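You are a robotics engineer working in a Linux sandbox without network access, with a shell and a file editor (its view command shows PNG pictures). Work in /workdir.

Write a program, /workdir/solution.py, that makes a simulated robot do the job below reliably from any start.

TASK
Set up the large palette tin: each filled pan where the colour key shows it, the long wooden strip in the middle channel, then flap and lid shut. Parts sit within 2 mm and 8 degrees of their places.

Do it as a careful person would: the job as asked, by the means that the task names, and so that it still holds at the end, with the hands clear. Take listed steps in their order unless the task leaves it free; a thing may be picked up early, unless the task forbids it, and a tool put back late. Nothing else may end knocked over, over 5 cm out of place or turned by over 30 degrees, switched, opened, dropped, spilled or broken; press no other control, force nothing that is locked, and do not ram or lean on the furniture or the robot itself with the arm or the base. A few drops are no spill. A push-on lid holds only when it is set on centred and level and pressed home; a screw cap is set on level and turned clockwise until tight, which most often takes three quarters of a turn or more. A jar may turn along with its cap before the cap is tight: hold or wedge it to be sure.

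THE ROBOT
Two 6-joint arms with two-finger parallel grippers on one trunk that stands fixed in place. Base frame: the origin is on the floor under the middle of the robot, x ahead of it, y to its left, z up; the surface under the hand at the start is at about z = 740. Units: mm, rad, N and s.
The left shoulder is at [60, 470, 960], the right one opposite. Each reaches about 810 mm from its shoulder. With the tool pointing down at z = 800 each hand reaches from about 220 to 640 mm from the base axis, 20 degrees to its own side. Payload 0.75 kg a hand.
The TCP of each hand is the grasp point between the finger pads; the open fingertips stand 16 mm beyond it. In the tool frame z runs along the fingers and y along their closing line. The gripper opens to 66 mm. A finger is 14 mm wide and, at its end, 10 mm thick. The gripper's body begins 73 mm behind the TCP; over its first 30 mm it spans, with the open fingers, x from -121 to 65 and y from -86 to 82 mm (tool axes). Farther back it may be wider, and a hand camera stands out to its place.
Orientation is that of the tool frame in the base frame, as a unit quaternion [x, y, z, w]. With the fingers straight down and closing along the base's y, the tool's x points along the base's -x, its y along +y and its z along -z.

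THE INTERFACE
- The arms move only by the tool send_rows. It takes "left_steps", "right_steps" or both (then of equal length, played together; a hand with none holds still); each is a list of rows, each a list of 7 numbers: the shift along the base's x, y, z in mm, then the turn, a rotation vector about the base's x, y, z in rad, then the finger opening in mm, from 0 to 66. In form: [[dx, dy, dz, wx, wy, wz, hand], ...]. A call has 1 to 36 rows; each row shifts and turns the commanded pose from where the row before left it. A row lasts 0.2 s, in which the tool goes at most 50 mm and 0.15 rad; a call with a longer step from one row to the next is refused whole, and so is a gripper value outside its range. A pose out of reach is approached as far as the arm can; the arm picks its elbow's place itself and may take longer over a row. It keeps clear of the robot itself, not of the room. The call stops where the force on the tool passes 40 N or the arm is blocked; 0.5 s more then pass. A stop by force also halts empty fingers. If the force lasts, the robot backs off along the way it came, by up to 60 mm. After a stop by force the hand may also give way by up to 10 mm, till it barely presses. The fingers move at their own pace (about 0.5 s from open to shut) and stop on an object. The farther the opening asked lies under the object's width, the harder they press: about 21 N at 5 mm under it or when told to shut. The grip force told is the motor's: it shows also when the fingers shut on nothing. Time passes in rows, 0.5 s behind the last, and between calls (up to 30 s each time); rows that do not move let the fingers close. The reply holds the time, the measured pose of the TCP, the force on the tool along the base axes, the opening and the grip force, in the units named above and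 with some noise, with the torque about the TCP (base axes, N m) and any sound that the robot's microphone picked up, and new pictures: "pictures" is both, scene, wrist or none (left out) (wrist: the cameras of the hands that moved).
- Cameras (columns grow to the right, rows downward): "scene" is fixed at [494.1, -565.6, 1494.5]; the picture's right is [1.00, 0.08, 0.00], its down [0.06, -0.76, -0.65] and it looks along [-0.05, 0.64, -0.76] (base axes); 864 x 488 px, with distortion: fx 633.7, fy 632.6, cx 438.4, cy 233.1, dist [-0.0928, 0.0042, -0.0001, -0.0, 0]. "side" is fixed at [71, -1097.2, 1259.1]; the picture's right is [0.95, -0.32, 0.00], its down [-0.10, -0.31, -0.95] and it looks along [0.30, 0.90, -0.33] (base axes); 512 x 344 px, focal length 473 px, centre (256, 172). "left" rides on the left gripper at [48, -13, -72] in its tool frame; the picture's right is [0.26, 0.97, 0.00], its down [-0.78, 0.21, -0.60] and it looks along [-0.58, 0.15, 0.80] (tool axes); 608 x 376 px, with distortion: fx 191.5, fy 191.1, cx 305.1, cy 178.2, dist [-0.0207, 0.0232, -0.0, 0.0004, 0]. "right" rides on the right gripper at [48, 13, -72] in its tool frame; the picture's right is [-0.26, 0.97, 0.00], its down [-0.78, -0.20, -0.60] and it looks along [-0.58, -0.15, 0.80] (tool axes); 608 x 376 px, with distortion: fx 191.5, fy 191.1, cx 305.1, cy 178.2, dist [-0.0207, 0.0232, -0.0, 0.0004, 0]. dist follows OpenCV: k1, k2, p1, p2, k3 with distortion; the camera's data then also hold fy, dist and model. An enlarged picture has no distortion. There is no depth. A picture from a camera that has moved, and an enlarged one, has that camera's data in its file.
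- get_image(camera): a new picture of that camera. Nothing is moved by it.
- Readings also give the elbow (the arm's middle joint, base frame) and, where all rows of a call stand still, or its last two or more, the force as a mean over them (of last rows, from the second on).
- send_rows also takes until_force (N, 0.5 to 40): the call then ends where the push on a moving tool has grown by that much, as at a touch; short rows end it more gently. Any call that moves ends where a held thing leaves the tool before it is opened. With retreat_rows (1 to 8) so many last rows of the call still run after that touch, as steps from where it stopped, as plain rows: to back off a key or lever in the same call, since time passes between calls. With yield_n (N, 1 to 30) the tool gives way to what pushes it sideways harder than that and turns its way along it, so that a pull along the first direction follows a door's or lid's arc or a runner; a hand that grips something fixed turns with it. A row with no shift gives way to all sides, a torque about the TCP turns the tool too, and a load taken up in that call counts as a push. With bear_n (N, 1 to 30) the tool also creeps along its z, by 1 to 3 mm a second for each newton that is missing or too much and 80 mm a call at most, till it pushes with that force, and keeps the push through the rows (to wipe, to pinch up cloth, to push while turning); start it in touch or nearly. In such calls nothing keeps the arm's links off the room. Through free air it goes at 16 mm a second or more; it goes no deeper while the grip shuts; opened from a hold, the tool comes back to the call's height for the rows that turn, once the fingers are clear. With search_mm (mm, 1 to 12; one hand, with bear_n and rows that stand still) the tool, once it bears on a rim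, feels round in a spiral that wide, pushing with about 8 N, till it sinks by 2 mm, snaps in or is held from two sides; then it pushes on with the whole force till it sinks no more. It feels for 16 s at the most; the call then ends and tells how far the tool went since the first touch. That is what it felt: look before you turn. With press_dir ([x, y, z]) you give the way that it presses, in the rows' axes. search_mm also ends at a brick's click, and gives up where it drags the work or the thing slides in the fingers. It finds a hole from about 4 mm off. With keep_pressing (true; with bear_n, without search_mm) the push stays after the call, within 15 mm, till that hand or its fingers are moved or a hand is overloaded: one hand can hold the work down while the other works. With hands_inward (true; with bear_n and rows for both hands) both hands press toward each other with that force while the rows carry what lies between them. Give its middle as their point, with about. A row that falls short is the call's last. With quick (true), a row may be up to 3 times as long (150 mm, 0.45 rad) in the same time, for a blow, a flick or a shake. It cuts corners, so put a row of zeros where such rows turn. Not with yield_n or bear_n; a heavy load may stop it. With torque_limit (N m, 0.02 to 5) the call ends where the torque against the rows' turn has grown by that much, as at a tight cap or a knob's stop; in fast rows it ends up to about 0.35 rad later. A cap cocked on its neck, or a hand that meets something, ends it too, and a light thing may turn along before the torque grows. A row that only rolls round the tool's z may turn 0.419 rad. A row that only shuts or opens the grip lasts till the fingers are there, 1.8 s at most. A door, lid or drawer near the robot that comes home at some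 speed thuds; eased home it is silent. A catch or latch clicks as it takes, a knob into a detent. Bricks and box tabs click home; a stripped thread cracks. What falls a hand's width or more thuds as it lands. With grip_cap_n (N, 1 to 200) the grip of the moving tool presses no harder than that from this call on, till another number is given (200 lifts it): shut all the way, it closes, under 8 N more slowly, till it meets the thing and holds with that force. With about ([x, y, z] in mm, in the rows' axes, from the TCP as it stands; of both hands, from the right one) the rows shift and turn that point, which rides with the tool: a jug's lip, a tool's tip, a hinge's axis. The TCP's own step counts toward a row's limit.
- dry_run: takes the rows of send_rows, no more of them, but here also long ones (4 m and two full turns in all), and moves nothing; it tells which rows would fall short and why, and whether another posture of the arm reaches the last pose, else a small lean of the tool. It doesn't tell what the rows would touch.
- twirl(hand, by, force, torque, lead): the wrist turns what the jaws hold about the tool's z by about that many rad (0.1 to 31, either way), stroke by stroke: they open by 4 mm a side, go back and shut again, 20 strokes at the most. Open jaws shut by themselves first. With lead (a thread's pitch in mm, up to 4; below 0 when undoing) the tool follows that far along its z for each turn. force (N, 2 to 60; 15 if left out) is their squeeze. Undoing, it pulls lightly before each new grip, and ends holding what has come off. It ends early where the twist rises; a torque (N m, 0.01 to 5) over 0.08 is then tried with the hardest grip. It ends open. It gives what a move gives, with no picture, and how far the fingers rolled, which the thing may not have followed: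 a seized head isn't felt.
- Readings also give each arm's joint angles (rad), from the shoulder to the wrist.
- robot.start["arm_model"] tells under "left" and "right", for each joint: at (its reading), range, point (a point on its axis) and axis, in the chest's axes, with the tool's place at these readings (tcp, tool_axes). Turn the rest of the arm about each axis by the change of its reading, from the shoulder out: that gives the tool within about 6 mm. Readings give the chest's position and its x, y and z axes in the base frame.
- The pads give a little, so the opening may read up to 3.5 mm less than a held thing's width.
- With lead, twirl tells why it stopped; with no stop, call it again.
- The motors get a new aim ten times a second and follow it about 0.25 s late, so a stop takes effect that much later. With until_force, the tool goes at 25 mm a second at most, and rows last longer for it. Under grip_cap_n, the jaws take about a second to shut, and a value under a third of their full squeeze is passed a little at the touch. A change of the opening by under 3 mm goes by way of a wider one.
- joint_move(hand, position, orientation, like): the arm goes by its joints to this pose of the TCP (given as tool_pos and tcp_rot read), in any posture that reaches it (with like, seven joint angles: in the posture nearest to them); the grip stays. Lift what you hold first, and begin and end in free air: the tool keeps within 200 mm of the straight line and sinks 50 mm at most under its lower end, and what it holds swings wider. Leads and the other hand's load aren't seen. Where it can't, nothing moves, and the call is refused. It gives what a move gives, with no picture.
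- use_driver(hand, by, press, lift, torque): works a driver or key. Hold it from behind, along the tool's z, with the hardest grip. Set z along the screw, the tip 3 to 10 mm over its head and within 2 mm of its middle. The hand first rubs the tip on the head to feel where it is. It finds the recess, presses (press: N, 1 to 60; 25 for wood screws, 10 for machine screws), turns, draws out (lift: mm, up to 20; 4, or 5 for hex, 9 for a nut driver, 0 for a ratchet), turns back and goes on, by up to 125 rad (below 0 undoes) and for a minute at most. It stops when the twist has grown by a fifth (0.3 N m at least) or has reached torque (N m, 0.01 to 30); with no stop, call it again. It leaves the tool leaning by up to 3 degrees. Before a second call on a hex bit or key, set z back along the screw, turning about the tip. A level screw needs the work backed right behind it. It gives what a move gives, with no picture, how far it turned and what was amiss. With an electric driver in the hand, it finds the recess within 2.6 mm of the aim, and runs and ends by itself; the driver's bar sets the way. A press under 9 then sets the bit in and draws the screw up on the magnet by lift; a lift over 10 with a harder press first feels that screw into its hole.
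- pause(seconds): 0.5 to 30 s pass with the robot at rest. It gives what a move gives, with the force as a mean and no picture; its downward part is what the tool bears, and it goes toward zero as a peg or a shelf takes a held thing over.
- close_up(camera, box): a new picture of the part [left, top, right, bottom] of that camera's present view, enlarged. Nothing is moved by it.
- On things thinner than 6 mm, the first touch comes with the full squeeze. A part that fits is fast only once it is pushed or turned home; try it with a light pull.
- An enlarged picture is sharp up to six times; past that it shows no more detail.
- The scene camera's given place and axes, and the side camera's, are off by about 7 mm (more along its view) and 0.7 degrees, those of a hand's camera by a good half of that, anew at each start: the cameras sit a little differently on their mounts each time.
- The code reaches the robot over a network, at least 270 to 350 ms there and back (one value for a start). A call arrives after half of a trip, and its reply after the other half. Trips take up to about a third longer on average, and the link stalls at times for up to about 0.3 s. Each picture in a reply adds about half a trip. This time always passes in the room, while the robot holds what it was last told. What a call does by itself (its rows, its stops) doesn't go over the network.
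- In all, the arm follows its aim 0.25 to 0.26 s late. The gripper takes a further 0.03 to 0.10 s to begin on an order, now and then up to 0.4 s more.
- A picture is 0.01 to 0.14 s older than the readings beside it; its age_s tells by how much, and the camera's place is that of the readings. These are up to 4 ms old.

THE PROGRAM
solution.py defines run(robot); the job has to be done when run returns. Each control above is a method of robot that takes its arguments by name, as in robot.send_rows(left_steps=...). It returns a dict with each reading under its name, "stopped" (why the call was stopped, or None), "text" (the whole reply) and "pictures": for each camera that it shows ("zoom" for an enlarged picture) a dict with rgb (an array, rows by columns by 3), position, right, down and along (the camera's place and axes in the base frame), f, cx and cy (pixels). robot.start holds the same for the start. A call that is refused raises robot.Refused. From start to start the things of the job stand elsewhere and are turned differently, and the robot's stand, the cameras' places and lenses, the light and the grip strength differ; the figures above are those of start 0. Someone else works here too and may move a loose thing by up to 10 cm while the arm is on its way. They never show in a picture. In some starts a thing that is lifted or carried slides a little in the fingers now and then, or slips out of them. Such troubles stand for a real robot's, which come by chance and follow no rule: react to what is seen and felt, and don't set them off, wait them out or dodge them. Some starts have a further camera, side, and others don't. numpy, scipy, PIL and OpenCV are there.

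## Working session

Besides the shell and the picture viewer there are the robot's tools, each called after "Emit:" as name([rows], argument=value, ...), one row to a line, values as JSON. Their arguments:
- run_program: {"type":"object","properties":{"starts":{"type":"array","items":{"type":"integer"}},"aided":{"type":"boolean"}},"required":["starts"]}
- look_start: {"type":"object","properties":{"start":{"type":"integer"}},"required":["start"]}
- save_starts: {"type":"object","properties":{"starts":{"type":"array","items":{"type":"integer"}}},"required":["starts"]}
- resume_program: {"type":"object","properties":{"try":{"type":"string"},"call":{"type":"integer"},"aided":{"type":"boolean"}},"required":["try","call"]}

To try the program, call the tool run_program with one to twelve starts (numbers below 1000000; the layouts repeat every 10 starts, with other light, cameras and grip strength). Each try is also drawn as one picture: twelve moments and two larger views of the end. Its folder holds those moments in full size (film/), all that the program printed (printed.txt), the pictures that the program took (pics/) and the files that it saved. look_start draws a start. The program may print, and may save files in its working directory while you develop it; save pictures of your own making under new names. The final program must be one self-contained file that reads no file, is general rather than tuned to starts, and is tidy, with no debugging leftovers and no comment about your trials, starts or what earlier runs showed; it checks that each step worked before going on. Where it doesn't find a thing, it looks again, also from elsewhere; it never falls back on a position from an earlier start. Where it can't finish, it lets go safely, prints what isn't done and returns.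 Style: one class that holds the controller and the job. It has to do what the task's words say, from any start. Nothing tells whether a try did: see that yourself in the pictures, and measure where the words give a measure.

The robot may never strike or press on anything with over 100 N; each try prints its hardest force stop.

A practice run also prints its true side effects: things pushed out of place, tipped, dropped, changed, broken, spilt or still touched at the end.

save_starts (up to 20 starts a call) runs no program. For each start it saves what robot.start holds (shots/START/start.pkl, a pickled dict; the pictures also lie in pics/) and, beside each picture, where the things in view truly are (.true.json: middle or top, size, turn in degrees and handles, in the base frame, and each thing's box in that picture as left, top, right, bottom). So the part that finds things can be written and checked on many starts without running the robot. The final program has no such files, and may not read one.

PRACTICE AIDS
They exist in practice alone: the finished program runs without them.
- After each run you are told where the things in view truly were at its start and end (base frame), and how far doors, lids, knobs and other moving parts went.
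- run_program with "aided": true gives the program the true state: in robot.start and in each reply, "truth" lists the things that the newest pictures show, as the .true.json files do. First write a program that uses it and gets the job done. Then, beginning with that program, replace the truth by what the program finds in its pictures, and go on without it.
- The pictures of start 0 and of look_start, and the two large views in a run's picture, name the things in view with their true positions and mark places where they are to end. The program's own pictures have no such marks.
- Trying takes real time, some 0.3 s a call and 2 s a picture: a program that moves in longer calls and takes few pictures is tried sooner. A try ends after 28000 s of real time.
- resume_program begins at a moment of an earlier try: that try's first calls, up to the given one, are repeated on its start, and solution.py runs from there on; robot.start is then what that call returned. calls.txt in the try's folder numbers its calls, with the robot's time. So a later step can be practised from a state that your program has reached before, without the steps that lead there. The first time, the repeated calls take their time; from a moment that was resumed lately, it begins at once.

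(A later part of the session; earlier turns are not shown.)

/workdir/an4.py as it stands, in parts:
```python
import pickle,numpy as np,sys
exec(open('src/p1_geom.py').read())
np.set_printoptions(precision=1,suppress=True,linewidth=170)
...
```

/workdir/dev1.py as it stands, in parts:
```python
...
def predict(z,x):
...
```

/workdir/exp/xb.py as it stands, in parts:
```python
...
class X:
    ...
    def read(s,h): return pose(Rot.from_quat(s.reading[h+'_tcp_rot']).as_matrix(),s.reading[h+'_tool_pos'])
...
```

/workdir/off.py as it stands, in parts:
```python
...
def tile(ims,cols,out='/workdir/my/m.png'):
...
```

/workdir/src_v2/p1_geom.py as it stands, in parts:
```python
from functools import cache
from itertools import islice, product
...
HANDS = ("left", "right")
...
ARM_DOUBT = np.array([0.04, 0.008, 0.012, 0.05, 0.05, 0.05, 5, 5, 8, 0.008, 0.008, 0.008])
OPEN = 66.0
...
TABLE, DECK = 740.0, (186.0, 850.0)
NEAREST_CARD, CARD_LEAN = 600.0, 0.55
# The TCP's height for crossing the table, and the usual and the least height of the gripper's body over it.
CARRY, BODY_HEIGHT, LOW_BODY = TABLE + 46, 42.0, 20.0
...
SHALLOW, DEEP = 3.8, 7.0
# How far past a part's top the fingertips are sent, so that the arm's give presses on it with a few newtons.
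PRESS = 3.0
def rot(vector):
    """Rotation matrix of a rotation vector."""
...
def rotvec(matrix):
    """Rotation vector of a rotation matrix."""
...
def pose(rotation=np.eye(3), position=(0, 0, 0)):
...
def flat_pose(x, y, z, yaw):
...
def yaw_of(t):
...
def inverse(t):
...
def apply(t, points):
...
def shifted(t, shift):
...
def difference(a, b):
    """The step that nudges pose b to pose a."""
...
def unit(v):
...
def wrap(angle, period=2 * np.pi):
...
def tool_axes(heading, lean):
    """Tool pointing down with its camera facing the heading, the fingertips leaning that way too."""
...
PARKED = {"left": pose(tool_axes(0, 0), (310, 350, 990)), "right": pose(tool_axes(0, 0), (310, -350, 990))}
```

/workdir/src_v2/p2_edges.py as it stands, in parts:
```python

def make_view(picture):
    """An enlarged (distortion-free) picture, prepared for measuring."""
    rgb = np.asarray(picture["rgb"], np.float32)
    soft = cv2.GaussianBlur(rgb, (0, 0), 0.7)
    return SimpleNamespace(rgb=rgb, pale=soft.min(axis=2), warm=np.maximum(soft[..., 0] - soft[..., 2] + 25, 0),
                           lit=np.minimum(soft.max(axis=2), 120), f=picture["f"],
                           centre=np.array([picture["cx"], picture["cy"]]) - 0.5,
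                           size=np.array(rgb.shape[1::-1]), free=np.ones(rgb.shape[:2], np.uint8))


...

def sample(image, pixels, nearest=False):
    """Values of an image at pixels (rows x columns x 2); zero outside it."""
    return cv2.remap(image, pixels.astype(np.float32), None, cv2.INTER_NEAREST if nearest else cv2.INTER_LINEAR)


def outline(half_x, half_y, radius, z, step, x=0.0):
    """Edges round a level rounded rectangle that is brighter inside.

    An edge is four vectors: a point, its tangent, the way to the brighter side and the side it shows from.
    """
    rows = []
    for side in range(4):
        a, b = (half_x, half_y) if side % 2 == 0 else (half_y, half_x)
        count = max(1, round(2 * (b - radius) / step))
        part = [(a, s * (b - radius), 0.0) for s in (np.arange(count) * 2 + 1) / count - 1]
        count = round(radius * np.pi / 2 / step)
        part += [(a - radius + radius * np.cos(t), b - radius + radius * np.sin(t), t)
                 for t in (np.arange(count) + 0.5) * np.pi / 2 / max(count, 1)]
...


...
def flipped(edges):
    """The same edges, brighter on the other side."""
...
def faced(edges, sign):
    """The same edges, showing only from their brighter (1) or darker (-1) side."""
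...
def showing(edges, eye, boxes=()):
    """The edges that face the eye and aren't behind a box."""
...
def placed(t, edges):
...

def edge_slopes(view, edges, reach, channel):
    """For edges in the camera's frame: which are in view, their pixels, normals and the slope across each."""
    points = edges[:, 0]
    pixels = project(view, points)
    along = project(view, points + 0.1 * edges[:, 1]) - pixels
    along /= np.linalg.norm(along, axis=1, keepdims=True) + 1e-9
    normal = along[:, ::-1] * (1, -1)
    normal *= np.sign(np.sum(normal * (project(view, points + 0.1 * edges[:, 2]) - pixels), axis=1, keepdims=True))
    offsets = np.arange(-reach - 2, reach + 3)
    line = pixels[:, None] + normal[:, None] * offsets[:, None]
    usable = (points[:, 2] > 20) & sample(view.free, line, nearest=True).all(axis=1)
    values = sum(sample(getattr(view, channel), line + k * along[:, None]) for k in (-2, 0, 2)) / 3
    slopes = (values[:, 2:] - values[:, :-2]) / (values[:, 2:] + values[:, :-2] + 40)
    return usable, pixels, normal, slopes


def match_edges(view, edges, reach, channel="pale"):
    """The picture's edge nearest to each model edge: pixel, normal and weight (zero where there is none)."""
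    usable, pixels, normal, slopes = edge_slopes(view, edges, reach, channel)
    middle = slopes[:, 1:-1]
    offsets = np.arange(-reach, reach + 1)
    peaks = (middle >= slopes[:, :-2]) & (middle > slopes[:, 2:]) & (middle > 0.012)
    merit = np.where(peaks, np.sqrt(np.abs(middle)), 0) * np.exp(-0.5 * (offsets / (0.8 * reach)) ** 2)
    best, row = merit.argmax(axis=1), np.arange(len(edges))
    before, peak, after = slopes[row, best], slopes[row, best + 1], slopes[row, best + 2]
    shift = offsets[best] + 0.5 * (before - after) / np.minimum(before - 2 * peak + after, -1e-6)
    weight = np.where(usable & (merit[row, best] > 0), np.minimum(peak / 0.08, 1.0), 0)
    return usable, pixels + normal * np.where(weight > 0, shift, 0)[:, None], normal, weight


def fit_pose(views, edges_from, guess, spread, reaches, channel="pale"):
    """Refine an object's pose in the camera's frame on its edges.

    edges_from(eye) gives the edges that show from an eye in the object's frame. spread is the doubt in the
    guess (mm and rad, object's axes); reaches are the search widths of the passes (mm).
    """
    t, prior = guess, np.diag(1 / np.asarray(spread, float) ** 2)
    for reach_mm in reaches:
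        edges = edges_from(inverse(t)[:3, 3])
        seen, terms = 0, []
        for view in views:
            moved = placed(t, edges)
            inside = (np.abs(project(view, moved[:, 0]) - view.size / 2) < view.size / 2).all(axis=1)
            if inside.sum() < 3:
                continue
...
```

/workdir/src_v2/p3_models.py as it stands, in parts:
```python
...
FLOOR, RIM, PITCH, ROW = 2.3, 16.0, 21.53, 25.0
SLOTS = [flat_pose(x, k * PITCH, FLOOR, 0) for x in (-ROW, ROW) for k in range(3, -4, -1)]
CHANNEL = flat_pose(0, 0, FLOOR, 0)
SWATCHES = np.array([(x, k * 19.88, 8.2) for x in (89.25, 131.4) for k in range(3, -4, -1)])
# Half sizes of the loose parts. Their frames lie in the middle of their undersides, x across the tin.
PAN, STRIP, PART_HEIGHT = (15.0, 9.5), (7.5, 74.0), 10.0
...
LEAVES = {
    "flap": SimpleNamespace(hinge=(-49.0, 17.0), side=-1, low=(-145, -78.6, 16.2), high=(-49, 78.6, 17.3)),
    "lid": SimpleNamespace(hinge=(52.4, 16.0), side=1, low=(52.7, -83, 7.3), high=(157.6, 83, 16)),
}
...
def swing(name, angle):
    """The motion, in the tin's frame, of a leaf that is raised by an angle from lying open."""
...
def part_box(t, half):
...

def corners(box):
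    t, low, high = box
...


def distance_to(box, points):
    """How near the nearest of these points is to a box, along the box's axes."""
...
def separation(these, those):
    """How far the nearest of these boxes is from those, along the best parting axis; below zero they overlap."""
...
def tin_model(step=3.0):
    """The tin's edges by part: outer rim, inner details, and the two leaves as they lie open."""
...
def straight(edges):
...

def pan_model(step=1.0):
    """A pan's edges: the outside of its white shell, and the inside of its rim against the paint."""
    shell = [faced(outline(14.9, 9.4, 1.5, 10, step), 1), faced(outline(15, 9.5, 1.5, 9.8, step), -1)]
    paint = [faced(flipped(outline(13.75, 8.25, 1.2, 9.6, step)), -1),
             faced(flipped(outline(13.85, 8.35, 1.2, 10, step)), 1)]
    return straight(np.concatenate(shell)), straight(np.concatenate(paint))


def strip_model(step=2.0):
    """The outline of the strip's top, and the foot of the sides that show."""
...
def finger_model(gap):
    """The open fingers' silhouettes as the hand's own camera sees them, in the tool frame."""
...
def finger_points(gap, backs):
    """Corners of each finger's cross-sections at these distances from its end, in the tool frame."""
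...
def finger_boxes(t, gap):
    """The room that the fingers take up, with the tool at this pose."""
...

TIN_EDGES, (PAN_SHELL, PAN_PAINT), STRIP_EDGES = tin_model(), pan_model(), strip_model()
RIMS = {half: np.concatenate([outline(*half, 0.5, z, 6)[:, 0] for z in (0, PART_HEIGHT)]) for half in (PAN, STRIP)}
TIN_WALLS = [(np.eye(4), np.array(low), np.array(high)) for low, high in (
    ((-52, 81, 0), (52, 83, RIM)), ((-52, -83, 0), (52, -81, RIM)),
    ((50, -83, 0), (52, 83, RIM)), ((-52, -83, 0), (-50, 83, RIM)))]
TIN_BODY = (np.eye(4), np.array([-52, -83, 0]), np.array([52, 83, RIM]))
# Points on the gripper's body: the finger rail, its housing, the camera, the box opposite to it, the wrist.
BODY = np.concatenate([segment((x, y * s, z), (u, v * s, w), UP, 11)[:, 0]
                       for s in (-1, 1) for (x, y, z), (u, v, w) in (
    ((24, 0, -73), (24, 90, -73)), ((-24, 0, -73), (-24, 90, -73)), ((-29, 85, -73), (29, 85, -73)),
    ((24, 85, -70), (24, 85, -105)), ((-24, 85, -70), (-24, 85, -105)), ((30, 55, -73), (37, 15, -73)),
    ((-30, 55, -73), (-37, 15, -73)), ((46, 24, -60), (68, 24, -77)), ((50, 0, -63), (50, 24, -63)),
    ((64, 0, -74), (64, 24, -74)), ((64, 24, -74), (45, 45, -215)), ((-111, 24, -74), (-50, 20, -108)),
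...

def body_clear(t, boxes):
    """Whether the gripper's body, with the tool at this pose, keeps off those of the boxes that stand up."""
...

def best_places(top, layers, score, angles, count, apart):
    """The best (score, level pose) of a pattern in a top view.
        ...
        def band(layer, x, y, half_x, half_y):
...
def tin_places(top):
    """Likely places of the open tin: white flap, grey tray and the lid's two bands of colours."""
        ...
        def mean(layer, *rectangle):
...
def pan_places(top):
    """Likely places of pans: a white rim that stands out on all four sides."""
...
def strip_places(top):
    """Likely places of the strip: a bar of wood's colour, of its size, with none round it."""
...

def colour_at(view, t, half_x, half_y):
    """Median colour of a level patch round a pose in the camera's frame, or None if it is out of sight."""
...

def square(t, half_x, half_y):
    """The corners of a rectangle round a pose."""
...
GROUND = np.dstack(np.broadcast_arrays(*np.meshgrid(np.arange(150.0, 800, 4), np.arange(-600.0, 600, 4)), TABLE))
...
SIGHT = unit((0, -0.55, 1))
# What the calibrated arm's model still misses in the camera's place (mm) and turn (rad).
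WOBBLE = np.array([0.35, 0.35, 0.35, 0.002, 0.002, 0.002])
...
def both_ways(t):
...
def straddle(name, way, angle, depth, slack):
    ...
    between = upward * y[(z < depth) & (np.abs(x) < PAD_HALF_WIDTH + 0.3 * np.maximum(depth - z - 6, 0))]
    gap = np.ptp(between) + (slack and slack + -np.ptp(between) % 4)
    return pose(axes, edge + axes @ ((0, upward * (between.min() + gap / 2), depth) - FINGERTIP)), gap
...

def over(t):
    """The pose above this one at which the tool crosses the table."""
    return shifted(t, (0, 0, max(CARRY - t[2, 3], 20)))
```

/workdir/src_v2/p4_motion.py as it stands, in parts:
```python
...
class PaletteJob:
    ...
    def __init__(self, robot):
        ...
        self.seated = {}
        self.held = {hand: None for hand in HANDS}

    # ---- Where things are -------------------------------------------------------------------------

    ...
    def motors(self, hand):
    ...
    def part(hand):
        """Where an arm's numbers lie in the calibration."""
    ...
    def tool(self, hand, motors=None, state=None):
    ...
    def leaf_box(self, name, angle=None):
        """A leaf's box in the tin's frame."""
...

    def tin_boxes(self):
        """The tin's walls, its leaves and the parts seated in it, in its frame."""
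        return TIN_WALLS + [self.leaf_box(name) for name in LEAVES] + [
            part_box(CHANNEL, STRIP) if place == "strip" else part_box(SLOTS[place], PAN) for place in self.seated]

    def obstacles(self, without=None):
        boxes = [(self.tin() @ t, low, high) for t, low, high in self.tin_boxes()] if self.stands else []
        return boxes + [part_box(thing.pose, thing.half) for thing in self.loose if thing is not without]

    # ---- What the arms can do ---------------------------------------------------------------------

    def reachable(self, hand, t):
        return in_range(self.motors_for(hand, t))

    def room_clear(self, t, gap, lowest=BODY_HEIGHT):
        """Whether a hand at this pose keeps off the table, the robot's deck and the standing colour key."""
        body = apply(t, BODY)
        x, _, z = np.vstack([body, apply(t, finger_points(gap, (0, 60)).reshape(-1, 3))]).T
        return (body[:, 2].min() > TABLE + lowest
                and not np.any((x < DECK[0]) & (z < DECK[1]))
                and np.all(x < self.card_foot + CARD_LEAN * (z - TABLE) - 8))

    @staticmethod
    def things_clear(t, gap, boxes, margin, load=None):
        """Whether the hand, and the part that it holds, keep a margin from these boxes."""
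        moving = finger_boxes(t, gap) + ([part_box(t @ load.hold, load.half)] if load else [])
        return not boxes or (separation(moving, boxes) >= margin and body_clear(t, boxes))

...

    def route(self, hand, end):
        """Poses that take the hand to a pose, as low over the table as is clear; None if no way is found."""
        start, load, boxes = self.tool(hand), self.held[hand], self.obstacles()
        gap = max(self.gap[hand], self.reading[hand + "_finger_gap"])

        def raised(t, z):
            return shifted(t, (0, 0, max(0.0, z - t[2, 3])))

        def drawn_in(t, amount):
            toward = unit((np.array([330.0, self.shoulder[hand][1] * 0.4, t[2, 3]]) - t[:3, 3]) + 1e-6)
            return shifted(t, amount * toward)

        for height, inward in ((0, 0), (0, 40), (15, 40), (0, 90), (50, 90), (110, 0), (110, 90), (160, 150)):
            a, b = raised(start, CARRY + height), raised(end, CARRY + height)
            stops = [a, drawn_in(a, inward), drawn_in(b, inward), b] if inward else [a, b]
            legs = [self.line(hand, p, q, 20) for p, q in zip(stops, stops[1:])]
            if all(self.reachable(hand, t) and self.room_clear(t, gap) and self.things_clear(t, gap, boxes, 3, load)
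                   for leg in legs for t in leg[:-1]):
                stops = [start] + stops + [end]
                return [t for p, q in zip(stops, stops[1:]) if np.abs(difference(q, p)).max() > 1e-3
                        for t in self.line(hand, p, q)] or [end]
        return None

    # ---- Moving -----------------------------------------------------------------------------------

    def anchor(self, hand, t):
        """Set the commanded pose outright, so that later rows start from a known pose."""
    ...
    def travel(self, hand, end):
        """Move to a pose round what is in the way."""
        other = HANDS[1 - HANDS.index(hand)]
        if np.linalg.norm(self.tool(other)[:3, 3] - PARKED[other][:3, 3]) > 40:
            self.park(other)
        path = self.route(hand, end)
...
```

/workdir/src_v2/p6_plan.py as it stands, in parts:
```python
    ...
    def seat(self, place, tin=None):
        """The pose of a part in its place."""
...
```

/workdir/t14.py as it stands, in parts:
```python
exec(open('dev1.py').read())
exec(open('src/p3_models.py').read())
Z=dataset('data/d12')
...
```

```bash
cd /workdir && python3 - <<'E'
import re
def sub(path, old, new, count=1):
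    s=open(path).read(); assert s.count(old)>=1,(path,old[:60]); open(path,'w').write(s.replace(old,new) if count==0 else s.replace(old,new,count))
def between(path,a,b,new):
    s=open(path).read(); i=s.index(a); j=s.index(b,i) if b else len(s); open(path,'w').write(s[:i]+new+s[j:])
p='src/p1_geom.py'
sub(p,'from functools import cache','from collections import Counter\nfrom functools import cache')
between(p,"# The TCP's height for crossing","# How far past a part","""# The TCP's heights for hovering over a part and for crossing the table.
HOVER, CROSSING = TABLE + 46, TABLE + 72
# The usual and the least height of the gripper's body over the table.
BODY_HEIGHT, LOW_BODY = 42.0, 20.0
# How far down a part's sides the pads reach when it is to go into the tin, and when it is just moved.
SHALLOW, DEEP = 5.3, 7.5
""")
p='src/p2_edges.py'
between(p,'def make_view','def sample','''def make_view(picture, camera):
    """An enlarged (distortion-free) picture from a camera at this pose, prepared for measuring."""
    rgb = np.asarray(picture["rgb"], np.float32)
    soft = cv2.GaussianBlur(rgb, (0, 0), 0.7)
    return SimpleNamespace(rgb=rgb, pale=soft.min(axis=2), warm=np.maximum(soft[..., 0] - soft[..., 2] + 25, 0),
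                           lit=np.minimum(soft.max(axis=2), 120), free=np.ones(rgb.shape[:2], np.uint8),
                           camera=camera, f=picture["f"], centre=np.array([picture["cx"], picture["cy"]]) - 0.5)


def in_camera(view, points):
    return (points - view.camera[:3, 3]) @ view.camera[:3, :3]


def project(view, points):
    """The pixels at which points show; far outside the picture for those that aren't in front of the camera."""
    p = in_camera(view, points)
    return np.where(p[..., 2:] > 20, view.f * p[..., :2] / np.maximum(p[..., 2:], 20) + view.centre, -1e4)


''')
between(p,'def edge_slopes',None,'''def edge_slopes(view, edges, reach, channel):
    """Which edges are in view, their pixels and normals, and the picture's slope at each pixel across them."""
    points = edges[:, 0]
    pixels = project(view, points)
    along = project(view, points + 0.1 * edges[:, 1]) - pixels
    along /= np.linalg.norm(along, axis=1, keepdims=True) + 1e-9
    normal = along[:, ::-1] * (1, -1)
    normal *= np.sign(np.sum(normal * (project(view, points + 0.1 * edges[:, 2]) - pixels), axis=1, keepdims=True))
    line = pixels[:, None] + normal[:, None] * np.arange(-reach - 2, reach + 3)[:, None]
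    values = sum(sample(getattr(view, channel), line + k * along[:, None]) for k in (-2, 0, 2)) / 3
    slopes = (values[:, 2:] - values[:, :-2]) / (values[:, 2:] + values[:, :-2] + 40)
    return sample(view.free, line, nearest=True).all(axis=1), pixels, normal, slopes


def match_edges(view, edges, reach, channel):
    """The picture's edge nearest to each model edge: pixel, normal and slope (zero where there is none)."""
    usable, pixels, normal, slopes = edge_slopes(view, edges, reach, channel)
    middle, offsets = slopes[:, 1:-1], np.arange(-reach, reach + 1)
    peaks = (middle >= slopes[:, :-2]) & (middle > slopes[:, 2:]) & (middle > 0.012)
    merit = np.where(peaks, np.sqrt(np.abs(middle)), 0) * np.exp(-0.5 * (offsets / (0.8 * reach)) ** 2)
    best, row = merit.argmax(axis=1), np.arange(len(edges))
    before, peak, after = slopes[row, best], slopes[row, best + 1], slopes[row, best + 2]
    shift = offsets[best] + 0.5 * (before - after) / np.minimum(before - 2 * peak + after, -1e-6)
    found = usable & (merit[row, best] > 0)
    return usable, pixels + normal * np.where(found, shift, 0)[:, None], normal, np.where(found, peak, 0)


def fit_pose(views, edges_from, guess, spread, reaches, channel="pale"):
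    """Refine an object's pose on its edges in these views.

    edges_from(eye) gives the edges that show from an eye in the object's frame. spread is the doubt in the
    guess (mm and rad, object's axes); reaches are the search widths of the passes (mm). The fit tells the
    count and the share of the edges that were met, and a score that also weighs how clear they are.
    """
    t, prior = guess, np.diag(1 / np.asarray(spread, float) ** 2)
    for reach_mm in reaches:
        seen, terms = 0, []
        for view in views:
            edges = edges_from(apply(inverse(t), view.camera[:3, 3]))
            edges = edges[in_sight(view, apply(t, edges[:, 0]))]
            if len(edges) > 2:
                moved = placed(t, edges)
                reach = int(np.clip(round(reach_mm * view.f / np.median(in_camera(view, moved[:, 0])[:, 2])), 2, 40))
                usable, pixels, normal, slope = match_edges(view, moved, reach, channel)
                seen, keep = seen + usable.sum(), slope > 0
                terms.append((view, edges[keep, 0], pixels[keep], normal[keep], slope[keep], reach))
        for _ in range(4):
            offset = np.r_[(t[:3, 3] - guess[:3, 3]) @ guess[:3, :3], rotvec(guess[:3, :3].T @ t[:3, :3])]
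            information, pull, count, score = prior.copy(), -prior @ offset, 0, 0.0
            for view, points, pixels, normal, slope, reach in terms:
                p = in_camera(view, apply(t, points))
                miss = np.sum((pixels - view.centre - view.f * p[:, :2] / p[:, 2:]) * normal, axis=1)
                across = np.c_[normal, -np.sum(normal * p[:, :2], axis=1) / p[:, 2]] * view.f / p[:, 2:]
                across = across @ view.camera[:3, :3].T @ t[:3, :3]
                jacobian = np.c_[across, np.cross(points, across)]
                w = np.minimum(slope / 0.08, 1) / (1 + (miss / (0.3 * reach)) ** 2) ** 2 / max(0.3 * reach, 1) ** 2
                information += jacobian.T @ (jacobian * w[:, None])
                pull += jacobian.T @ (w * miss)
                met = np.abs(miss) < max(1.2, 0.25 * reach)
                count, score = count + met.sum(), score + np.sqrt(slope[met]).sum()
            step = np.linalg.solve(information, pull)
            t = t @ pose(rot(step[3:]), step[:3])
    return SimpleNamespace(pose=t, count=count, share=count / max(seen, 1), score=score,
                           information=information - prior)


def best_fit(fits):
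    return max(fits, key=lambda fit: fit.score)


def fit_noise(fit, view, wobble):
    """The covariance of a fitted pose in its own axes, with the camera's pose wobbling by so much."""
    t = inverse(view.camera) @ fit.pose
    turn = t[:3, :3].T
    lever = np.block([[turn, turn @ np.cross(np.eye(3), t[:3, 3]).T], [np.zeros((3, 3)), turn]]) * wobble
    return np.linalg.inv(fit.information / 4 + np.diag([1e-3] * 3 + [10] * 3)) + lever @ lever.T
''')
sub(p,'def outline(','''def in_sight(view, points):
    """Which points show in the part of the picture that may be measured."""
    pixels = project(view, points)
    return sample(view.free, pixels.reshape(-1, *pixels.shape[-2:]), nearest=True).reshape(pixels.shape[:-1]) > 0


def outline(''')
p='src/p3_models.py'
between(p,'def pan_model','def strip_model','''def pan_model(step=1.0):
    """A pan's edges: the top and the foot of its white shell, and the inside of its rim against the paint."""
    return straight(np.concatenate([
        faced(outline(14.9, 9.4, 1.5, 10, step), 1), faced(outline(15, 9.5, 1.5, 9.8, step), -1),
        faced(flipped(outline(13.75, 8.25, 1.2, 9.6, step)), -1), faced(flipped(outline(13.85, 8.35, 1.2, 10, step)), 1)]))


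''')
between(p,'TIN_EDGES, (PAN','# Points on the gripper','''def tray(low, high, wall, floor):
    """The boxes of a tray's four walls and its floor."""
    (x, y, z), (u, v, w) = low, high
    return [(np.eye(4), np.array(a), np.array(b)) for a, b in (
        (low, (x + wall, v, w)), (low, (u, y + wall, w)), ((u - wall, y, z), high), ((x, v - wall, z), high),
        (low, (u, v, floor)))]


TIN_EDGES, PART_EDGES = tin_model(), {PAN: pan_model(), STRIP: strip_model()}
RIMS = {half: np.concatenate([outline(*half, 0.5, z, 6)[:, 0] for z in (0, PART_HEIGHT)]) for half in (PAN, STRIP)}
TIN_BODY = (np.eye(4), np.array([-52, -83, 0]), np.array([52, 83, RIM]))
*TIN_WALLS, TIN_RIBS = tray(*TIN_BODY[1:], 2, 6.5)
LID_TRAY = tray(LEAVES["lid"].low, LEAVES["lid"].high, 1.5, 8.0)
''')
between(p,'def body_clear','def best_places','''def body_clear(t, boxes, margin=0):
    """Whether the gripper's body, with the tool at this pose, keeps off those of the boxes that stand up."""
    body = apply(t, BODY)
    return all(distance_to(box, body) > max(7, margin) for box in boxes if abs(box[0][2, 2]) < 0.95)


def cover(view, points, margin):
    """Mark the outline of these points as not to be measured."""
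    p = in_camera(view, points)
    pixels = view.f * p[:, :2] / np.maximum(p[:, 2:], 1) + view.centre
    hull = cv2.convexHull(np.clip(pixels, -5000, 5000).round().astype(np.int32))
    cv2.fillConvexPoly(view.free, hull, 0)
    cv2.polylines(view.free, [hull], True, 0, max(1, round(2 * margin * view.f / 100)))


def top_view(view, z, centre, half, scale):
    """The picture laid out on a level plane (scale mm a pixel; x along columns, y along rows), and its mask."""
    steps = np.arange(-half, half + scale / 2, scale)
    x, y = np.meshgrid(centre[0] + steps, centre[1] + steps)
    points = np.dstack([x, y, np.full_like(x, z)])
    shrink = scale * view.f / np.linalg.norm(view.camera[:3, 3] - (*centre[:2], z))
    image = cv2.GaussianBlur(view.rgb, (0, 0), 0.4 * shrink) if shrink > 1.5 else view.rgb
    return SimpleNamespace(rgb=sample(image, project(view, points)), valid=in_sight(view, points), x=x, y=y, z=z,
                           scale=scale)


''')
between(p,'def colour_at','def square','''def paint_places(top, wanted):
    """Likely places of a pan with paint of this tint, whatever it lies on."""
    pale = top.rgb.min(axis=2)
    white = top.rgb[pale >= np.percentile(pale, 97)].mean(axis=0) + 1
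    likeness = np.exp(-np.linalg.norm(tint(top.rgb, white) - wanted, axis=2) / 25) * top.valid

    def score(band):
        around = [band(0, *side) for side in ((17, 0, 1, 7), (-17, 0, 1, 7), (0, 11.5, 12, 1), (0, -11.5, 12, 1))]
        return np.minimum(band(0, 6, 0, 6, 6), band(0, -6, 0, 6, 6)) - sum(around) / 4

    return best_places(top, [likeness], score, np.radians(np.arange(0, 180, 10)), 4, 8)


def colour_at(view, t, half_x, half_y):
    """Median colour of a flat patch round a pose, or None if it is out of sight."""
    x, y = np.meshgrid(np.linspace(-half_x, half_x, 15), np.linspace(-half_y, half_y, 15))
    points = apply(t, np.dstack([x, y, 0 * x]))
    free = in_sight(view, points)
    return np.median(sample(view.rgb, project(view, points))[free], axis=0) if free.mean() > 0.5 else None


def tint(colour, white):
    """A paint's colour against a white beside it, in CIE Lab with lightness weighted down."""
    share = np.clip(0.9 * colour / white, 0, 1).astype(np.float32)
    return cv2.cvtColor(share.reshape(1, -1, 3), cv2.COLOR_RGB2Lab).reshape(share.shape) * (0.7, 1, 1)


def pan_tint(view, t):
    """The tint of the paint in a pan at this pose, or None if it is out of sight."""
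    paint = colour_at(view, t @ pose(position=(0, 0, 9.4)), 10.5, 5.5)
    rim = apply(t, outline(14.4, 8.9, 1.2, PART_HEIGHT, 1.0)[None, :, 0])
    whites = sample(view.rgb, project(view, rim))[in_sight(view, rim)]
    if paint is None or len(whites) < 20:
        return None
    return tint(paint, whites[np.argsort(whites.min(axis=1))[len(whites) * 2 // 3:]].mean(axis=0))


def fit_part(views, half, guess, spread, reaches, boxes=()):
    """Fit a pan or the strip, which these boxes may partly hide."""
    near = [(inverse(guess) @ t, low, high) for t, low, high in boxes
            if distance_to((t, low, high), apply(guess, RIMS[half])) < 25]
    return fit_pose(views, lambda eye: showing(PART_EDGES[half], eye, near), guess, spread, reaches,
                    "pale" if half == PAN else "warm")


''')
between(p,'def over(t)',None,'''def over(t):
    """The pose above this one at which the tool hovers."""
    return shifted(t, (0, 0, max(HOVER - t[2, 3], 20)))


def on_table(t):
    """Whether a part at this pose lies flat on the table."""
    return t[2, 3] < TABLE + 2 and t[2, 2] > 0.995
''')
sub(p,'slack + -np.ptp(between) % 4','slack + (-np.ptp(between)) % 4')

p='src/p4_motion.py'
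sub(p,'''        self.held = {hand: None for hand in HANDS}
''','''        self.held = {hand: None for hand in HANDS}
        self.attempts = Counter()
''')
between(p,'    def tin_boxes','    # ---- What the arms','''    def tin_boxes(self):
        """The tin's walls, its leaves and the parts seated in it, in its frame."""
        lid = [(swing("lid", self.angle["lid"]), low, high) for _, low, high in LID_TRAY]
        seated = [part_box(SEATS[place], thing.half) for place, thing in self.seated.items()]
        return TIN_WALLS + [self.leaf_box("flap")] + lid + seated

    def obstacles(self, without=None):
        boxes = moved(self.tin(), self.tin_boxes() + [TIN_RIBS]) if self.stands else []
        return boxes + [part_box(thing.pose, thing.half) for thing in self.loose if thing is not without]

    def in_tin(self, t, margin=0):
        """Whether a pose lies over the tin's tray or its open lid."""
        x, y, _ = apply(inverse(self.tin()), t[:3, 3])
        return abs(y) < 83 + margin and -52 - margin < x < 158 + margin

    def nearest(self, point):
        """The hand that is best placed to reach a point."""
        return min(HANDS, key=lambda hand: np.linalg.norm(point - self.shoulder[hand]) + 40 * self.parked(hand))

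    def parked(self, hand):
        return np.linalg.norm(self.tool(hand)[:3, 3] - PARKED[hand][:3, 3]) < 40

    def bearing(self, hand, point):
        """The heading from a hand's shoulder to a point."""
        return np.arctan2(*(point - self.shoulder[hand])[1::-1])

''')
sub(p,'''        moving = finger_boxes(t, gap) + ([part_box(t @ load.hold, load.half)] if load else [])
        return not boxes or (separation(moving, boxes) >= margin and body_clear(t, boxes))''','''        moving = finger_boxes(t, gap) + ([part_box(t @ load.hold, load.half)] if load else [])
        return not boxes or (separation(moving, boxes) >= margin and body_clear(t, boxes, margin))''')
between(p,'    def route','    # ---- Moving','''    def route(self, hand, end):
        """Poses that take the hand up, across and down to a pose; None if no way is found."""
        start, load, boxes = self.tool(hand), self.held[hand], self.obstacles()
        gap = max(self.gap[hand], self.reading[hand + "_finger_gap"])
        if np.abs(difference(end, start) * (1, 1, 0, 80, 80, 80)).max() < 8:
            return self.line(hand, start, end, 12) if self.reachable(hand, end) else None

        def raised(t, z):
            return shifted(t, (0, 0, max(0.0, z - t[2, 3])))

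        def drawn_in(t, amount):
            toward = unit((np.array([330.0, self.shoulder[hand][1] * 0.4, t[2, 3]]) - t[:3, 3]) + 1e-6)
            return shifted(t, amount * toward)

        for height, inward in ((0, 0), (12, 0), (6, 40), (12, 90), (45, 0), (45, 90), (90, 0), (90, 90), (140, 150)):
            a, b = raised(start, CROSSING + height), raised(end, CROSSING + height)
            stops = [a, drawn_in(a, inward), drawn_in(b, inward), b] if inward else [a, b]
            across = [t for p, q in zip(stops, stops[1:]) for t in self.line(hand, p, q, 20)]
            if all(self.reachable(hand, t) for t in across + [end]) and all(
                    self.room_clear(t, gap) and self.things_clear(t, gap, boxes, 18, load) for t in across[:-1]):
                stops = [start] + stops + [end]
                return [t for p, q in zip(stops, stops[1:]) if np.abs(difference(q, p)).max() > 1e-3
                        for t in self.line(hand, p, q, 28 if np.hypot(*(q - p)[:2, 3]) > 1 else 14)]
        return None

''')
sub(p,'''        if np.linalg.norm(self.tool(other)[:3, 3] - PARKED[other][:3, 3]) > 40:
''','''        if not self.parked(other):
''')
p='src/p3_models.py'
sub(p,'CHANNEL = flat_pose(0, 0, FLOOR, 0)\n','SEATS = {**dict(enumerate(SLOTS)), "strip": flat_pose(0, 0, FLOOR, 0)}\n')
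sub(p,'def corners(box):','''def moved(t, boxes):
    return [(t @ box, low, high) for box, low, high in boxes]


def corners(box):''')
sub('src/p2_edges.py','''                moved = placed(t, edges)
                reach = int(np.clip(round(reach_mm * view.f / np.median(in_camera(view, moved[:, 0])[:, 2])), 2, 40))
                usable, pixels, normal, slope = match_edges(view, moved, reach, channel)''','''                depth = np.median(in_camera(view, apply(t, edges[:, 0]))[:, 2])
                reach = int(np.clip(round(reach_mm * view.f / depth), 2, 40))
                usable, pixels, normal, slope = match_edges(view, placed(t, edges), reach, channel)''')
sub(p,'''    near = [(inverse(guess) @ t, low, high) for t, low, high in boxes
            if distance_to((t, low, high), apply(guess, RIMS[half])) < 25]''','''    near = [box for box in moved(inverse(guess), boxes) if distance_to(box, RIMS[half]) < 25]''')
E
cat > src/p5_seeing.py <<'E'

    # ---- Looking and calibrating ------------------------------------------------------------------

    def view_of(self, hand, points, margin=1.5):
        """An enlarged picture round these points from a hand's camera, with the fingers masked by a margin."""
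        lens, camera = self.lens[hand], self.camera(hand)
        local = apply(inverse(camera), points)
        flat = local[:, :2] / np.maximum(local[:, 2:], 20)
        off_axis = np.minimum(np.sum(flat ** 2, axis=1, keepdims=True), 2.5)
        flat *= 1 + lens["dist"][0] * off_axis + lens["dist"][1] * off_axis ** 2
        pixels, size = lens["f"] * flat + (lens["cx"], lens["cy"]), np.array(lens["rgb"].shape[1::-1])
        low, high = np.clip([pixels.min(axis=0), pixels.max(axis=0)], 0, size * (1, 0.6))
        half = size * np.clip(((high - low) / size).max() / 2, 1 / 12, 0.32)
        middle = np.clip((low + high) / 2, half, size - half)
        box = np.r_[middle - half, middle + half].round().astype(int).tolist()
        view = make_view(self.robot.close_up(camera=hand, box=box)["pictures"]["zoom"], camera)
        view.hand, view.motors = hand, self.motors(hand)
        for backs in ((0, 50), (50, 80)) if margin else ():
            for finger in finger_points(self.reading[hand + "_finger_gap"], backs):
                cover(view, apply(self.tool(hand), finger), margin)
        return view

    def look_from(self, hand, point, distance, heading, lean=0.0, unlike=()):
        """Take a hand's camera to see a point, as nearly from this distance, heading and lean as it can.

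        The line of sight is to differ from those of the views in unlike.
        """
        options = product((1, 1.25, 1.6), (0, 0.3, -0.3, 0.6, -0.6, 1, -1, 1.6, -1.6), np.arange(-3, 7) * 0.14)
        boxes, mount = self.obstacles(), self.mount(hand)
        for far, turn, tip in sorted(options, key=lambda o: 2 * o[0] + abs(o[1]) + 1.5 * abs(o[2] - lean)):
            axes = tool_axes(heading + turn, tip)
            t = pose(axes, point - axes @ apply(mount, far * distance * SIGHT))
            sight = unit(point - (t @ mount)[:3, 3])
            if (all(sight @ unit(point - view.camera[:3, 3]) < 0.88 for view in unlike)
                    and t[2, 3] > HOVER - 5 and self.reachable(hand, t) and self.room_clear(t, OPEN)
                    and self.things_clear(t, OPEN, boxes, 14, self.held[hand]) and self.travel(hand, t)):
                return True
        return False

    def sighting(self, view, fit, predict, wobble):
        """A fitted pose in the camera's frame, with predict(state) for what the calibration makes of it."""
        return SimpleNamespace(pose=inverse(view.camera) @ fit.pose, predict=predict,
                               used=np.r_[self.part(view.hand), np.arange(24, len(self.state))[-3:]],
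                               noise=fit_noise(fit, view, wobble))

    def weigh(self, sighting):
        """How the prediction misses a sighting, in its axes, and how that changes with the calibration."""
        def miss(state):
            t = inverse(sighting.pose) @ sighting.predict(state)
            return np.r_[t[:3, 3], rotvec(t)]

        now, slope = miss(self.state), np.zeros((6, len(self.state)))
        for i in sighting.used:
            slope[:, i] = (miss(self.state + 1e-5 * (np.arange(len(self.state)) == i)) - now) / 1e-5
        return now, slope

    def unsure(self, predict):
        """The doubt (mm and rad, its own axes) in a pose that the calibration predicts."""
        _, slope = self.weigh(SimpleNamespace(pose=predict(self.state), predict=predict, used=range(len(self.state))))
        return np.sqrt(np.diag(slope @ self.doubt @ slope.T))

    def surprise(self, sighting):
        miss, slope = self.weigh(sighting)
        return miss @ np.linalg.solve(slope @ self.doubt @ slope.T + sighting.noise, miss)

    def learn(self, sighting):
        """Fit the calibration anew to its first and its latest sightings."""
        self.sightings.append(sighting)
        del self.sightings[20:-20]
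        prior = np.r_[ARM_DOUBT, ARM_DOUBT, np.tile((1e4, 1e4, 1e2), self.stands)] ** -2
        for _ in range(8):
            information, pull = np.diag(prior), -prior * self.state
            for seen in self.sightings:
                miss, slope = self.weigh(seen)
                weight = np.linalg.inv(seen.noise)
                weight /= 1 + miss @ weight @ miss / 40
                information += slope.T @ weight @ slope
                pull -= slope.T @ weight @ miss
            self.doubt = np.linalg.inv(information)
            self.state = self.state + self.doubt @ pull
            if pull @ self.doubt @ pull < 2:
                break

    def find_fingers(self, hand):
        """Calibrate where the hand's camera sits, from the fingers' outlines. Returns whether they showed."""
        edges = finger_model(self.reading[hand + "_finger_gap"])
        view = self.view_of(hand, square(self.tool(hand) @ pose(position=(0, 0, 8)), 22, 50), margin=0)
        guess = view.camera @ inverse(self.nominal_mount[hand])
        fit = max((fit_pose([view], lambda eye: edges, guess @ pose(position=shift), ARM_DOUBT[6:],
                            (5, 3, 1.5, 0.7, 0.5), "lit") for shift in product((0, -6, 6), repeat=3)),
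                  key=lambda fit: fit.count)
        if fit.share > 0.78:
            self.learn(self.sighting(view, fit, lambda state: inverse(self.mount(hand, state)), 0.3 * WOBBLE))
        return fit.share > 0.78

    # ---- Seeing the tin ---------------------------------------------------------------------------

    def fit_tin(self, view, guess, spread, coarse):
        """Fit the tin from a guess, on its outline over the coarse reaches and then on all its edges."""
        outer = np.concatenate([TIN_EDGES[name] for name in ("rim", *LEAVES) if not self.angle.get(name)])
        every = np.concatenate([outer, TIN_EDGES["inside"]])
        boxes = [(t, low + 0.5, high - (0.5, 0.5, 1)) for t, low, high in self.tin_boxes()]
        if coarse:
            guess = fit_pose([view], lambda eye: showing(outer, eye, boxes), guess, spread, coarse).pose
        return fit_pose([view], lambda eye: showing(every, eye, boxes), guess, spread, (2, 1, 0.6))

    def search_tin(self, view):
        """Fit the tin wherever it is in the view; None if it isn't there."""
        eye, ray, spread = view.camera[:3, 3], view.camera[:3, :3] @ SIGHT, (25, 25, 15, 0.06, 0.06, 0.15)
        top = top_view(view, TABLE + 12, eye + ray * (TABLE - eye[2]) / ray[2], 330, 3.0)
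        fits = [self.fit_tin(view, shifted(t, (0, 0, -12)), spread, (12, 8, 5, 3)) for _, t in tin_places(top)]
        fit = fits and self.fit_tin(view, max(fits, key=lambda fit: fit.count).pose, spread, (4, 3, 2))
        return fit if fits and fit.share > 0.75 and fit.count > 200 else None

    def see_tin(self, view, search=False):
        """The tin's pose as this view gives it, or None. The calibration learns from it."""
        def predictor(stand):
            return lambda state: inverse(self.camera(view.hand, view.motors, state)) @ self.tin(state, stand)

        fit = None
        if self.stands:
            spread = self.unsure(predictor(-1)) + (4, 4, 0.8, 0.004, 0.004, 0.04)
            fit = self.fit_tin(view, self.tin(), spread, ())
            if fit.share < 0.85:
                fit = max(fit, self.fit_tin(view, self.tin(), spread, (9, 6, 4)), key=lambda fit: fit.count)
            fit = fit if fit.share > 0.66 and fit.count > 60 else None
        if search and fit is None:
            fit = self.search_tin(view)
        if fit is None:
            return None
        if not self.stands or self.surprise(self.sighting(view, fit, predictor(-1), WOBBLE)) > 40:
            self.state = np.r_[self.state, fit.pose[:2, 3], yaw_of(fit.pose)]
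        sighting = self.sighting(view, fit, predictor(self.stands - 1), WOBBLE)
        self.learn(sighting)
        view.camera = self.camera(view.hand, view.motors)
        return view.camera @ sighting.pose

    def inward(self, hand):
        """The heading from a hand's own side of the table to the other."""
        return -np.sign(self.shoulder[hand][1]) * np.pi / 2

    def find_tin(self, hand):
        """Look over the table from one place after another till the tin is found."""
        middle = self.tin()[:3, 3] if self.stands else np.array([420.0, 0.0, TABLE])
        side = np.sign(self.shoulder[hand][1])
        for turn, (x, y) in product((1, 0.4), ((0, 0), (0, 100), (0, -100), (0, 200), (-60, 50), (60, -50))):
            point = middle + (x, side * y, 0)
            if self.look_from(hand, point, 350, turn * self.inward(hand)):
                view = self.view_of(hand, square(pose(position=point), 240, 150), margin=4)
                if self.see_tin(view, search=True) is not None:
                    return
        raise RuntimeError("the tin was not found")

    def calibrate(self, hand):
        """Find the arm's and its camera's true geometry by looking at the tin from all round."""
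        self.find_tin(hand)
        placed_fingers, inward = self.find_fingers(hand), self.inward(hand)
        for distance, turn, lean in ((290, 0, 0.1), (250, -1, -0.3), (210, 0.5, 0.6), (190, 1, 0), (160, 1, 0.45)):
            tin = self.tin()
            if self.look_from(hand, tin[:3, 3], distance, turn * inward, lean):
                if self.see_tin(self.view_of(hand, square(tin, 110, 100), margin=3), search=True) is None:
                    self.find_tin(hand)
                placed_fingers = placed_fingers or self.find_fingers(hand)
        if not placed_fingers:
            raise RuntimeError(f"the {hand} hand's fingers could not be made out in its camera")

    def read_key(self):
        """Read the colours from the key inside the lid."""
        for turn in (0, 0.4, -0.4, 1.0):
            card = self.tin() @ pose(position=SWATCHES.mean(axis=0))
            hand = self.nearest(card[:3, 3])
            if self.look_from(hand, card[:3, 3], 270, wrap(yaw_of(card), np.pi) + turn, 0.1):
                view = self.view_of(hand, square(card, 75, 95))
                tin = self.see_tin(view)
                if tin is None:
                    self.find_tin(hand)
                    continue
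                for place, swatch in enumerate(SWATCHES):
                    colour, white = (colour_at(view, tin @ pose(position=swatch - (x, 0, 0)), 7, 5) for x in (0, 20))
                    if colour is not None and white is not None:
                        self.key[place] = tint(colour, white)
            if len(self.key) == len(SLOTS):
                return
        raise RuntimeError("the colour key could not be read")

    # ---- Seeing the parts -------------------------------------------------------------------------

    def parts_in(self, view, centre, half_size):
        """The pans and the strip that lie on the table round a point, as this view shows them."""
        top, found = top_view(view, TABLE + PART_HEIGHT, centre, half_size, 0.7), []
        for half, places in ((PAN, pan_places(top)), (STRIP, strip_places(top))):
            for rating, t in places:
                if rating < 0.28 or self.in_tin(t, 4):
                    continue
                fit = fit_part([view], half, shifted(t, (0, 0, -PART_HEIGHT)), (3, 3, 1.5, 0.006, 0.006, 0.12),
                               (3, 3, 2), moved(self.tin(), self.tin_boxes()))
                colour = pan_tint(view, fit.pose) if half == PAN else 0
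                if fit.share > 0.42 and colour is not None:
                    found.append(SimpleNamespace(pose=flat_pose(*fit.pose[:2, 3], TABLE, yaw_of(fit.pose)), half=half,
                                                 tint=colour, rating=rating, place="strip"))
        return found

    def note(self, found):
        """Add what was found to the loose parts, or update the part that is known there."""
        for new in sorted(found, key=lambda thing: thing.rating):
            same = [old for old in self.loose if old.half == new.half
                    and (new.half == STRIP or np.linalg.norm(old.pose[:2, 3] - new.pose[:2, 3]) < 16)]
            if same:
                vars(same[0]).update(vars(new))
            elif new.half == PAN or "strip" not in self.seated:
                self.loose.append(new)

    def scan(self, hand, point, heading, distance=330):
        """Look at a stretch of the table, and note the parts on it and its colours."""
        if self.look_from(hand, point, distance, heading):
            reach = distance / 330
            view = self.view_of(hand, square(flat_pose(*point, heading), 75 * reach, 130 * reach))
            self.see_tin(view)
            self.note(self.parts_in(view, point, 175 * reach))
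            seen = cv2.erode(in_sight(view, GROUND).astype(np.uint8), np.ones((3, 3))) > 0
            self.ground[seen] = sample(cv2.GaussianBlur(view.rgb, (0, 0), 2), project(view, GROUND))[seen]

    def survey(self, lanes=(125,)):
        """Look over the table afresh, along lanes at these distances on either side of the tin."""
        hands = sorted(HANDS, key=self.parked)
        self.find_tin(hands[0])
        self.loose, self.ground[:] = [thing for thing in self.loose if not on_table(thing.pose)], np.nan
        middle = self.tin()[1, 3]
        for hand, lane, x in product(hands, lanes, (275, 385, 495, 605)):
            side = np.sign(self.shoulder[hand][1])
            self.scan(hand, np.array([x, middle + side * lane, TABLE]), -0.26 * side)
        self.map_table()
        self.assign()

    def map_table(self):
        """Mark where the table is bare, and find the foot of the standing key behind it."""
        shade = np.log(self.ground + 10)
        hue = shade - shade.mean(axis=2, keepdims=True)
        x, y, _ = np.moveaxis(apply(inverse(self.tin()), GROUND), 2, 0)
        beside = (np.abs(x) < 130) & (np.abs(np.abs(y) - 130) < 35)
        self.bare = np.linalg.norm(hue - np.nanmedian(hue[beside], axis=0), axis=2) < 0.1
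        share = self.bare[np.abs(GROUND[:, 0, 1] - self.tin()[1, 3]) < 170].mean(axis=0)
        self.card_foot = max(GROUND[0, share > 0.25, 0].max(initial=0), NEAREST_CARD - 30)

    def assign(self):
        """Give each loose pan the open place whose colour on the key suits it, if one does."""
        pans = [thing for thing in self.loose if thing.half == PAN]
        places = [place for place in self.key if place not in self.seated]
        cost = np.array([np.linalg.norm(pan.tint - self.key[place]) for pan in pans for place in places])
        cost = np.minimum(cost, SAME_TINT).reshape(len(pans), len(places))
        for pan in pans:
            pan.place = None
        for row, column in zip(*linear_sum_assignment(cost)):
            if cost[row, column] < SAME_TINT:
                pans[row].place = places[column]

    def two_views(self, hand, point, half_size):
        """Views of a point from above and from aslant, their cameras placed by the tin where that shows.

        There are none if the tin should show and doesn't.
        """
        views, tins, bearing = [], [], self.bearing(hand, point)
        for heading, lean in ((bearing, 0.0), (bearing + wrap(yaw_of(self.tin()) - bearing, np.pi), 0.6)):
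            if self.look_from(hand, point, 115 + 0.9 * half_size, heading, lean, views):
                views.append(self.view_of(hand, square(pose(position=point), half_size, half_size)))
                tin = self.see_tin(views[-1])
                tins.append(None if tin is None else inverse(tin) @ views[-1].camera)
        if self.in_tin(pose(position=point)):
            views = [view for view, camera in zip(views, tins) if camera is not None]
            for view, camera in zip(views, (camera for camera in tins if camera is not None)):
                view.camera = self.tin() @ camera
        return views

    def fit_seated(self, views, thing):
        """Fit a part as lying flat in its place."""
        return fit_part(views, thing.half, self.seat(thing.place), (1, 1, 0.05, 0.001, 0.001, 0.03), (2, 1, 0.5),
                        self.obstacles(without=thing) if thing.half == STRIP else ())

    def locate(self, hand, thing, point):
        """Find a part near a point, however it lies, and note it as seated or loose. Returns whether it showed."""
        def like_it(fit):
            colour = pan_tint(views[0], fit.pose) if thing.half == PAN else thing.tint
            return (fit.share > 0.45 and colour is not None and np.linalg.norm(colour - thing.tint) < SAME_TINT
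                    and separation([part_box(shifted(fit.pose, (0, 0, 3)), thing.half)], boxes) > -4)

        point = np.array([*point[:2], TABLE + 14])
        views, boxes = self.two_views(hand, point, 45 + 0.6 * thing.half[1]), self.obstacles(without=thing)
        if not views:
            return False
        seated = self.fit_seated(views, thing)
        seated.score *= 1.15
        fits = [seated]
        if seated.share < 0.85 or not like_it(seated):
            eye, top = views[0].camera[:3, 3], top_view(views[0], point[2], point, 60 + thing.half[1], 1.0)
            for (_, t), z, tilt in product(paint_places(top, thing.tint) if thing.half == PAN else strip_places(top),
                                           (11, 16, 21, 27), ((0, 0), (0.25, 0), (-0.25, 0), (0, 0.2), (0, -0.2))):
                t = shifted(t, (eye - t[:3, 3]) * (TABLE + z - t[2, 3]) / (eye[2] - t[2, 3]))
                guess = t @ pose(rot(np.r_[tilt, 0] * (1 if thing.half == PAN else (0.2, 1, 1))))
                fits.append(fit_part(views, thing.half, guess @ pose(position=(0, 0, -PART_HEIGHT)),
                                     (3, 3, 3, 0.2, 0.2, 0.15), (3, 2, 1, 0.5), boxes))
        fit = next(filter(like_it, sorted(fits, key=lambda fit: -fit.score)), None)
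        if fit is not None:
            thing.pose = fit.pose
            if not self.in_tin(fit.pose) and fit.pose[2, 3] < TABLE + 4 and fit.pose[2, 2] > 0.98:
                thing.pose = flat_pose(*fit.pose[:2, 3], TABLE, yaw_of(fit.pose))
            if self.sits(thing):
                self.seated[thing.place] = thing
            else:
                self.loose.append(thing)
        return fit is not None

    def off_seat(self, thing):
        """A part's pose relative to its seat."""
        return max(both_ways(inverse(self.seat(thing.place)) @ thing.pose), key=lambda t: t[0, 0])

    def sits(self, thing):
        t = self.off_seat(thing)
        return np.abs(t[:2, 3]).max() < 2 and apply(t, RIMS[thing.half])[:, 2].max() < PART_HEIGHT + 2.2
E
python3 - <<'E'
s=open('/workdir/src/p3_models.py').read()
s=s.replace('''# What the calibrated arm's model''','''# How far apart two measurements of one paint's tint may lie.
SAME_TINT = 30.0
# What the calibrated arm's model''')
open('/workdir/src/p3_models.py','w').write(s)
E
```

```text
(no output)
```

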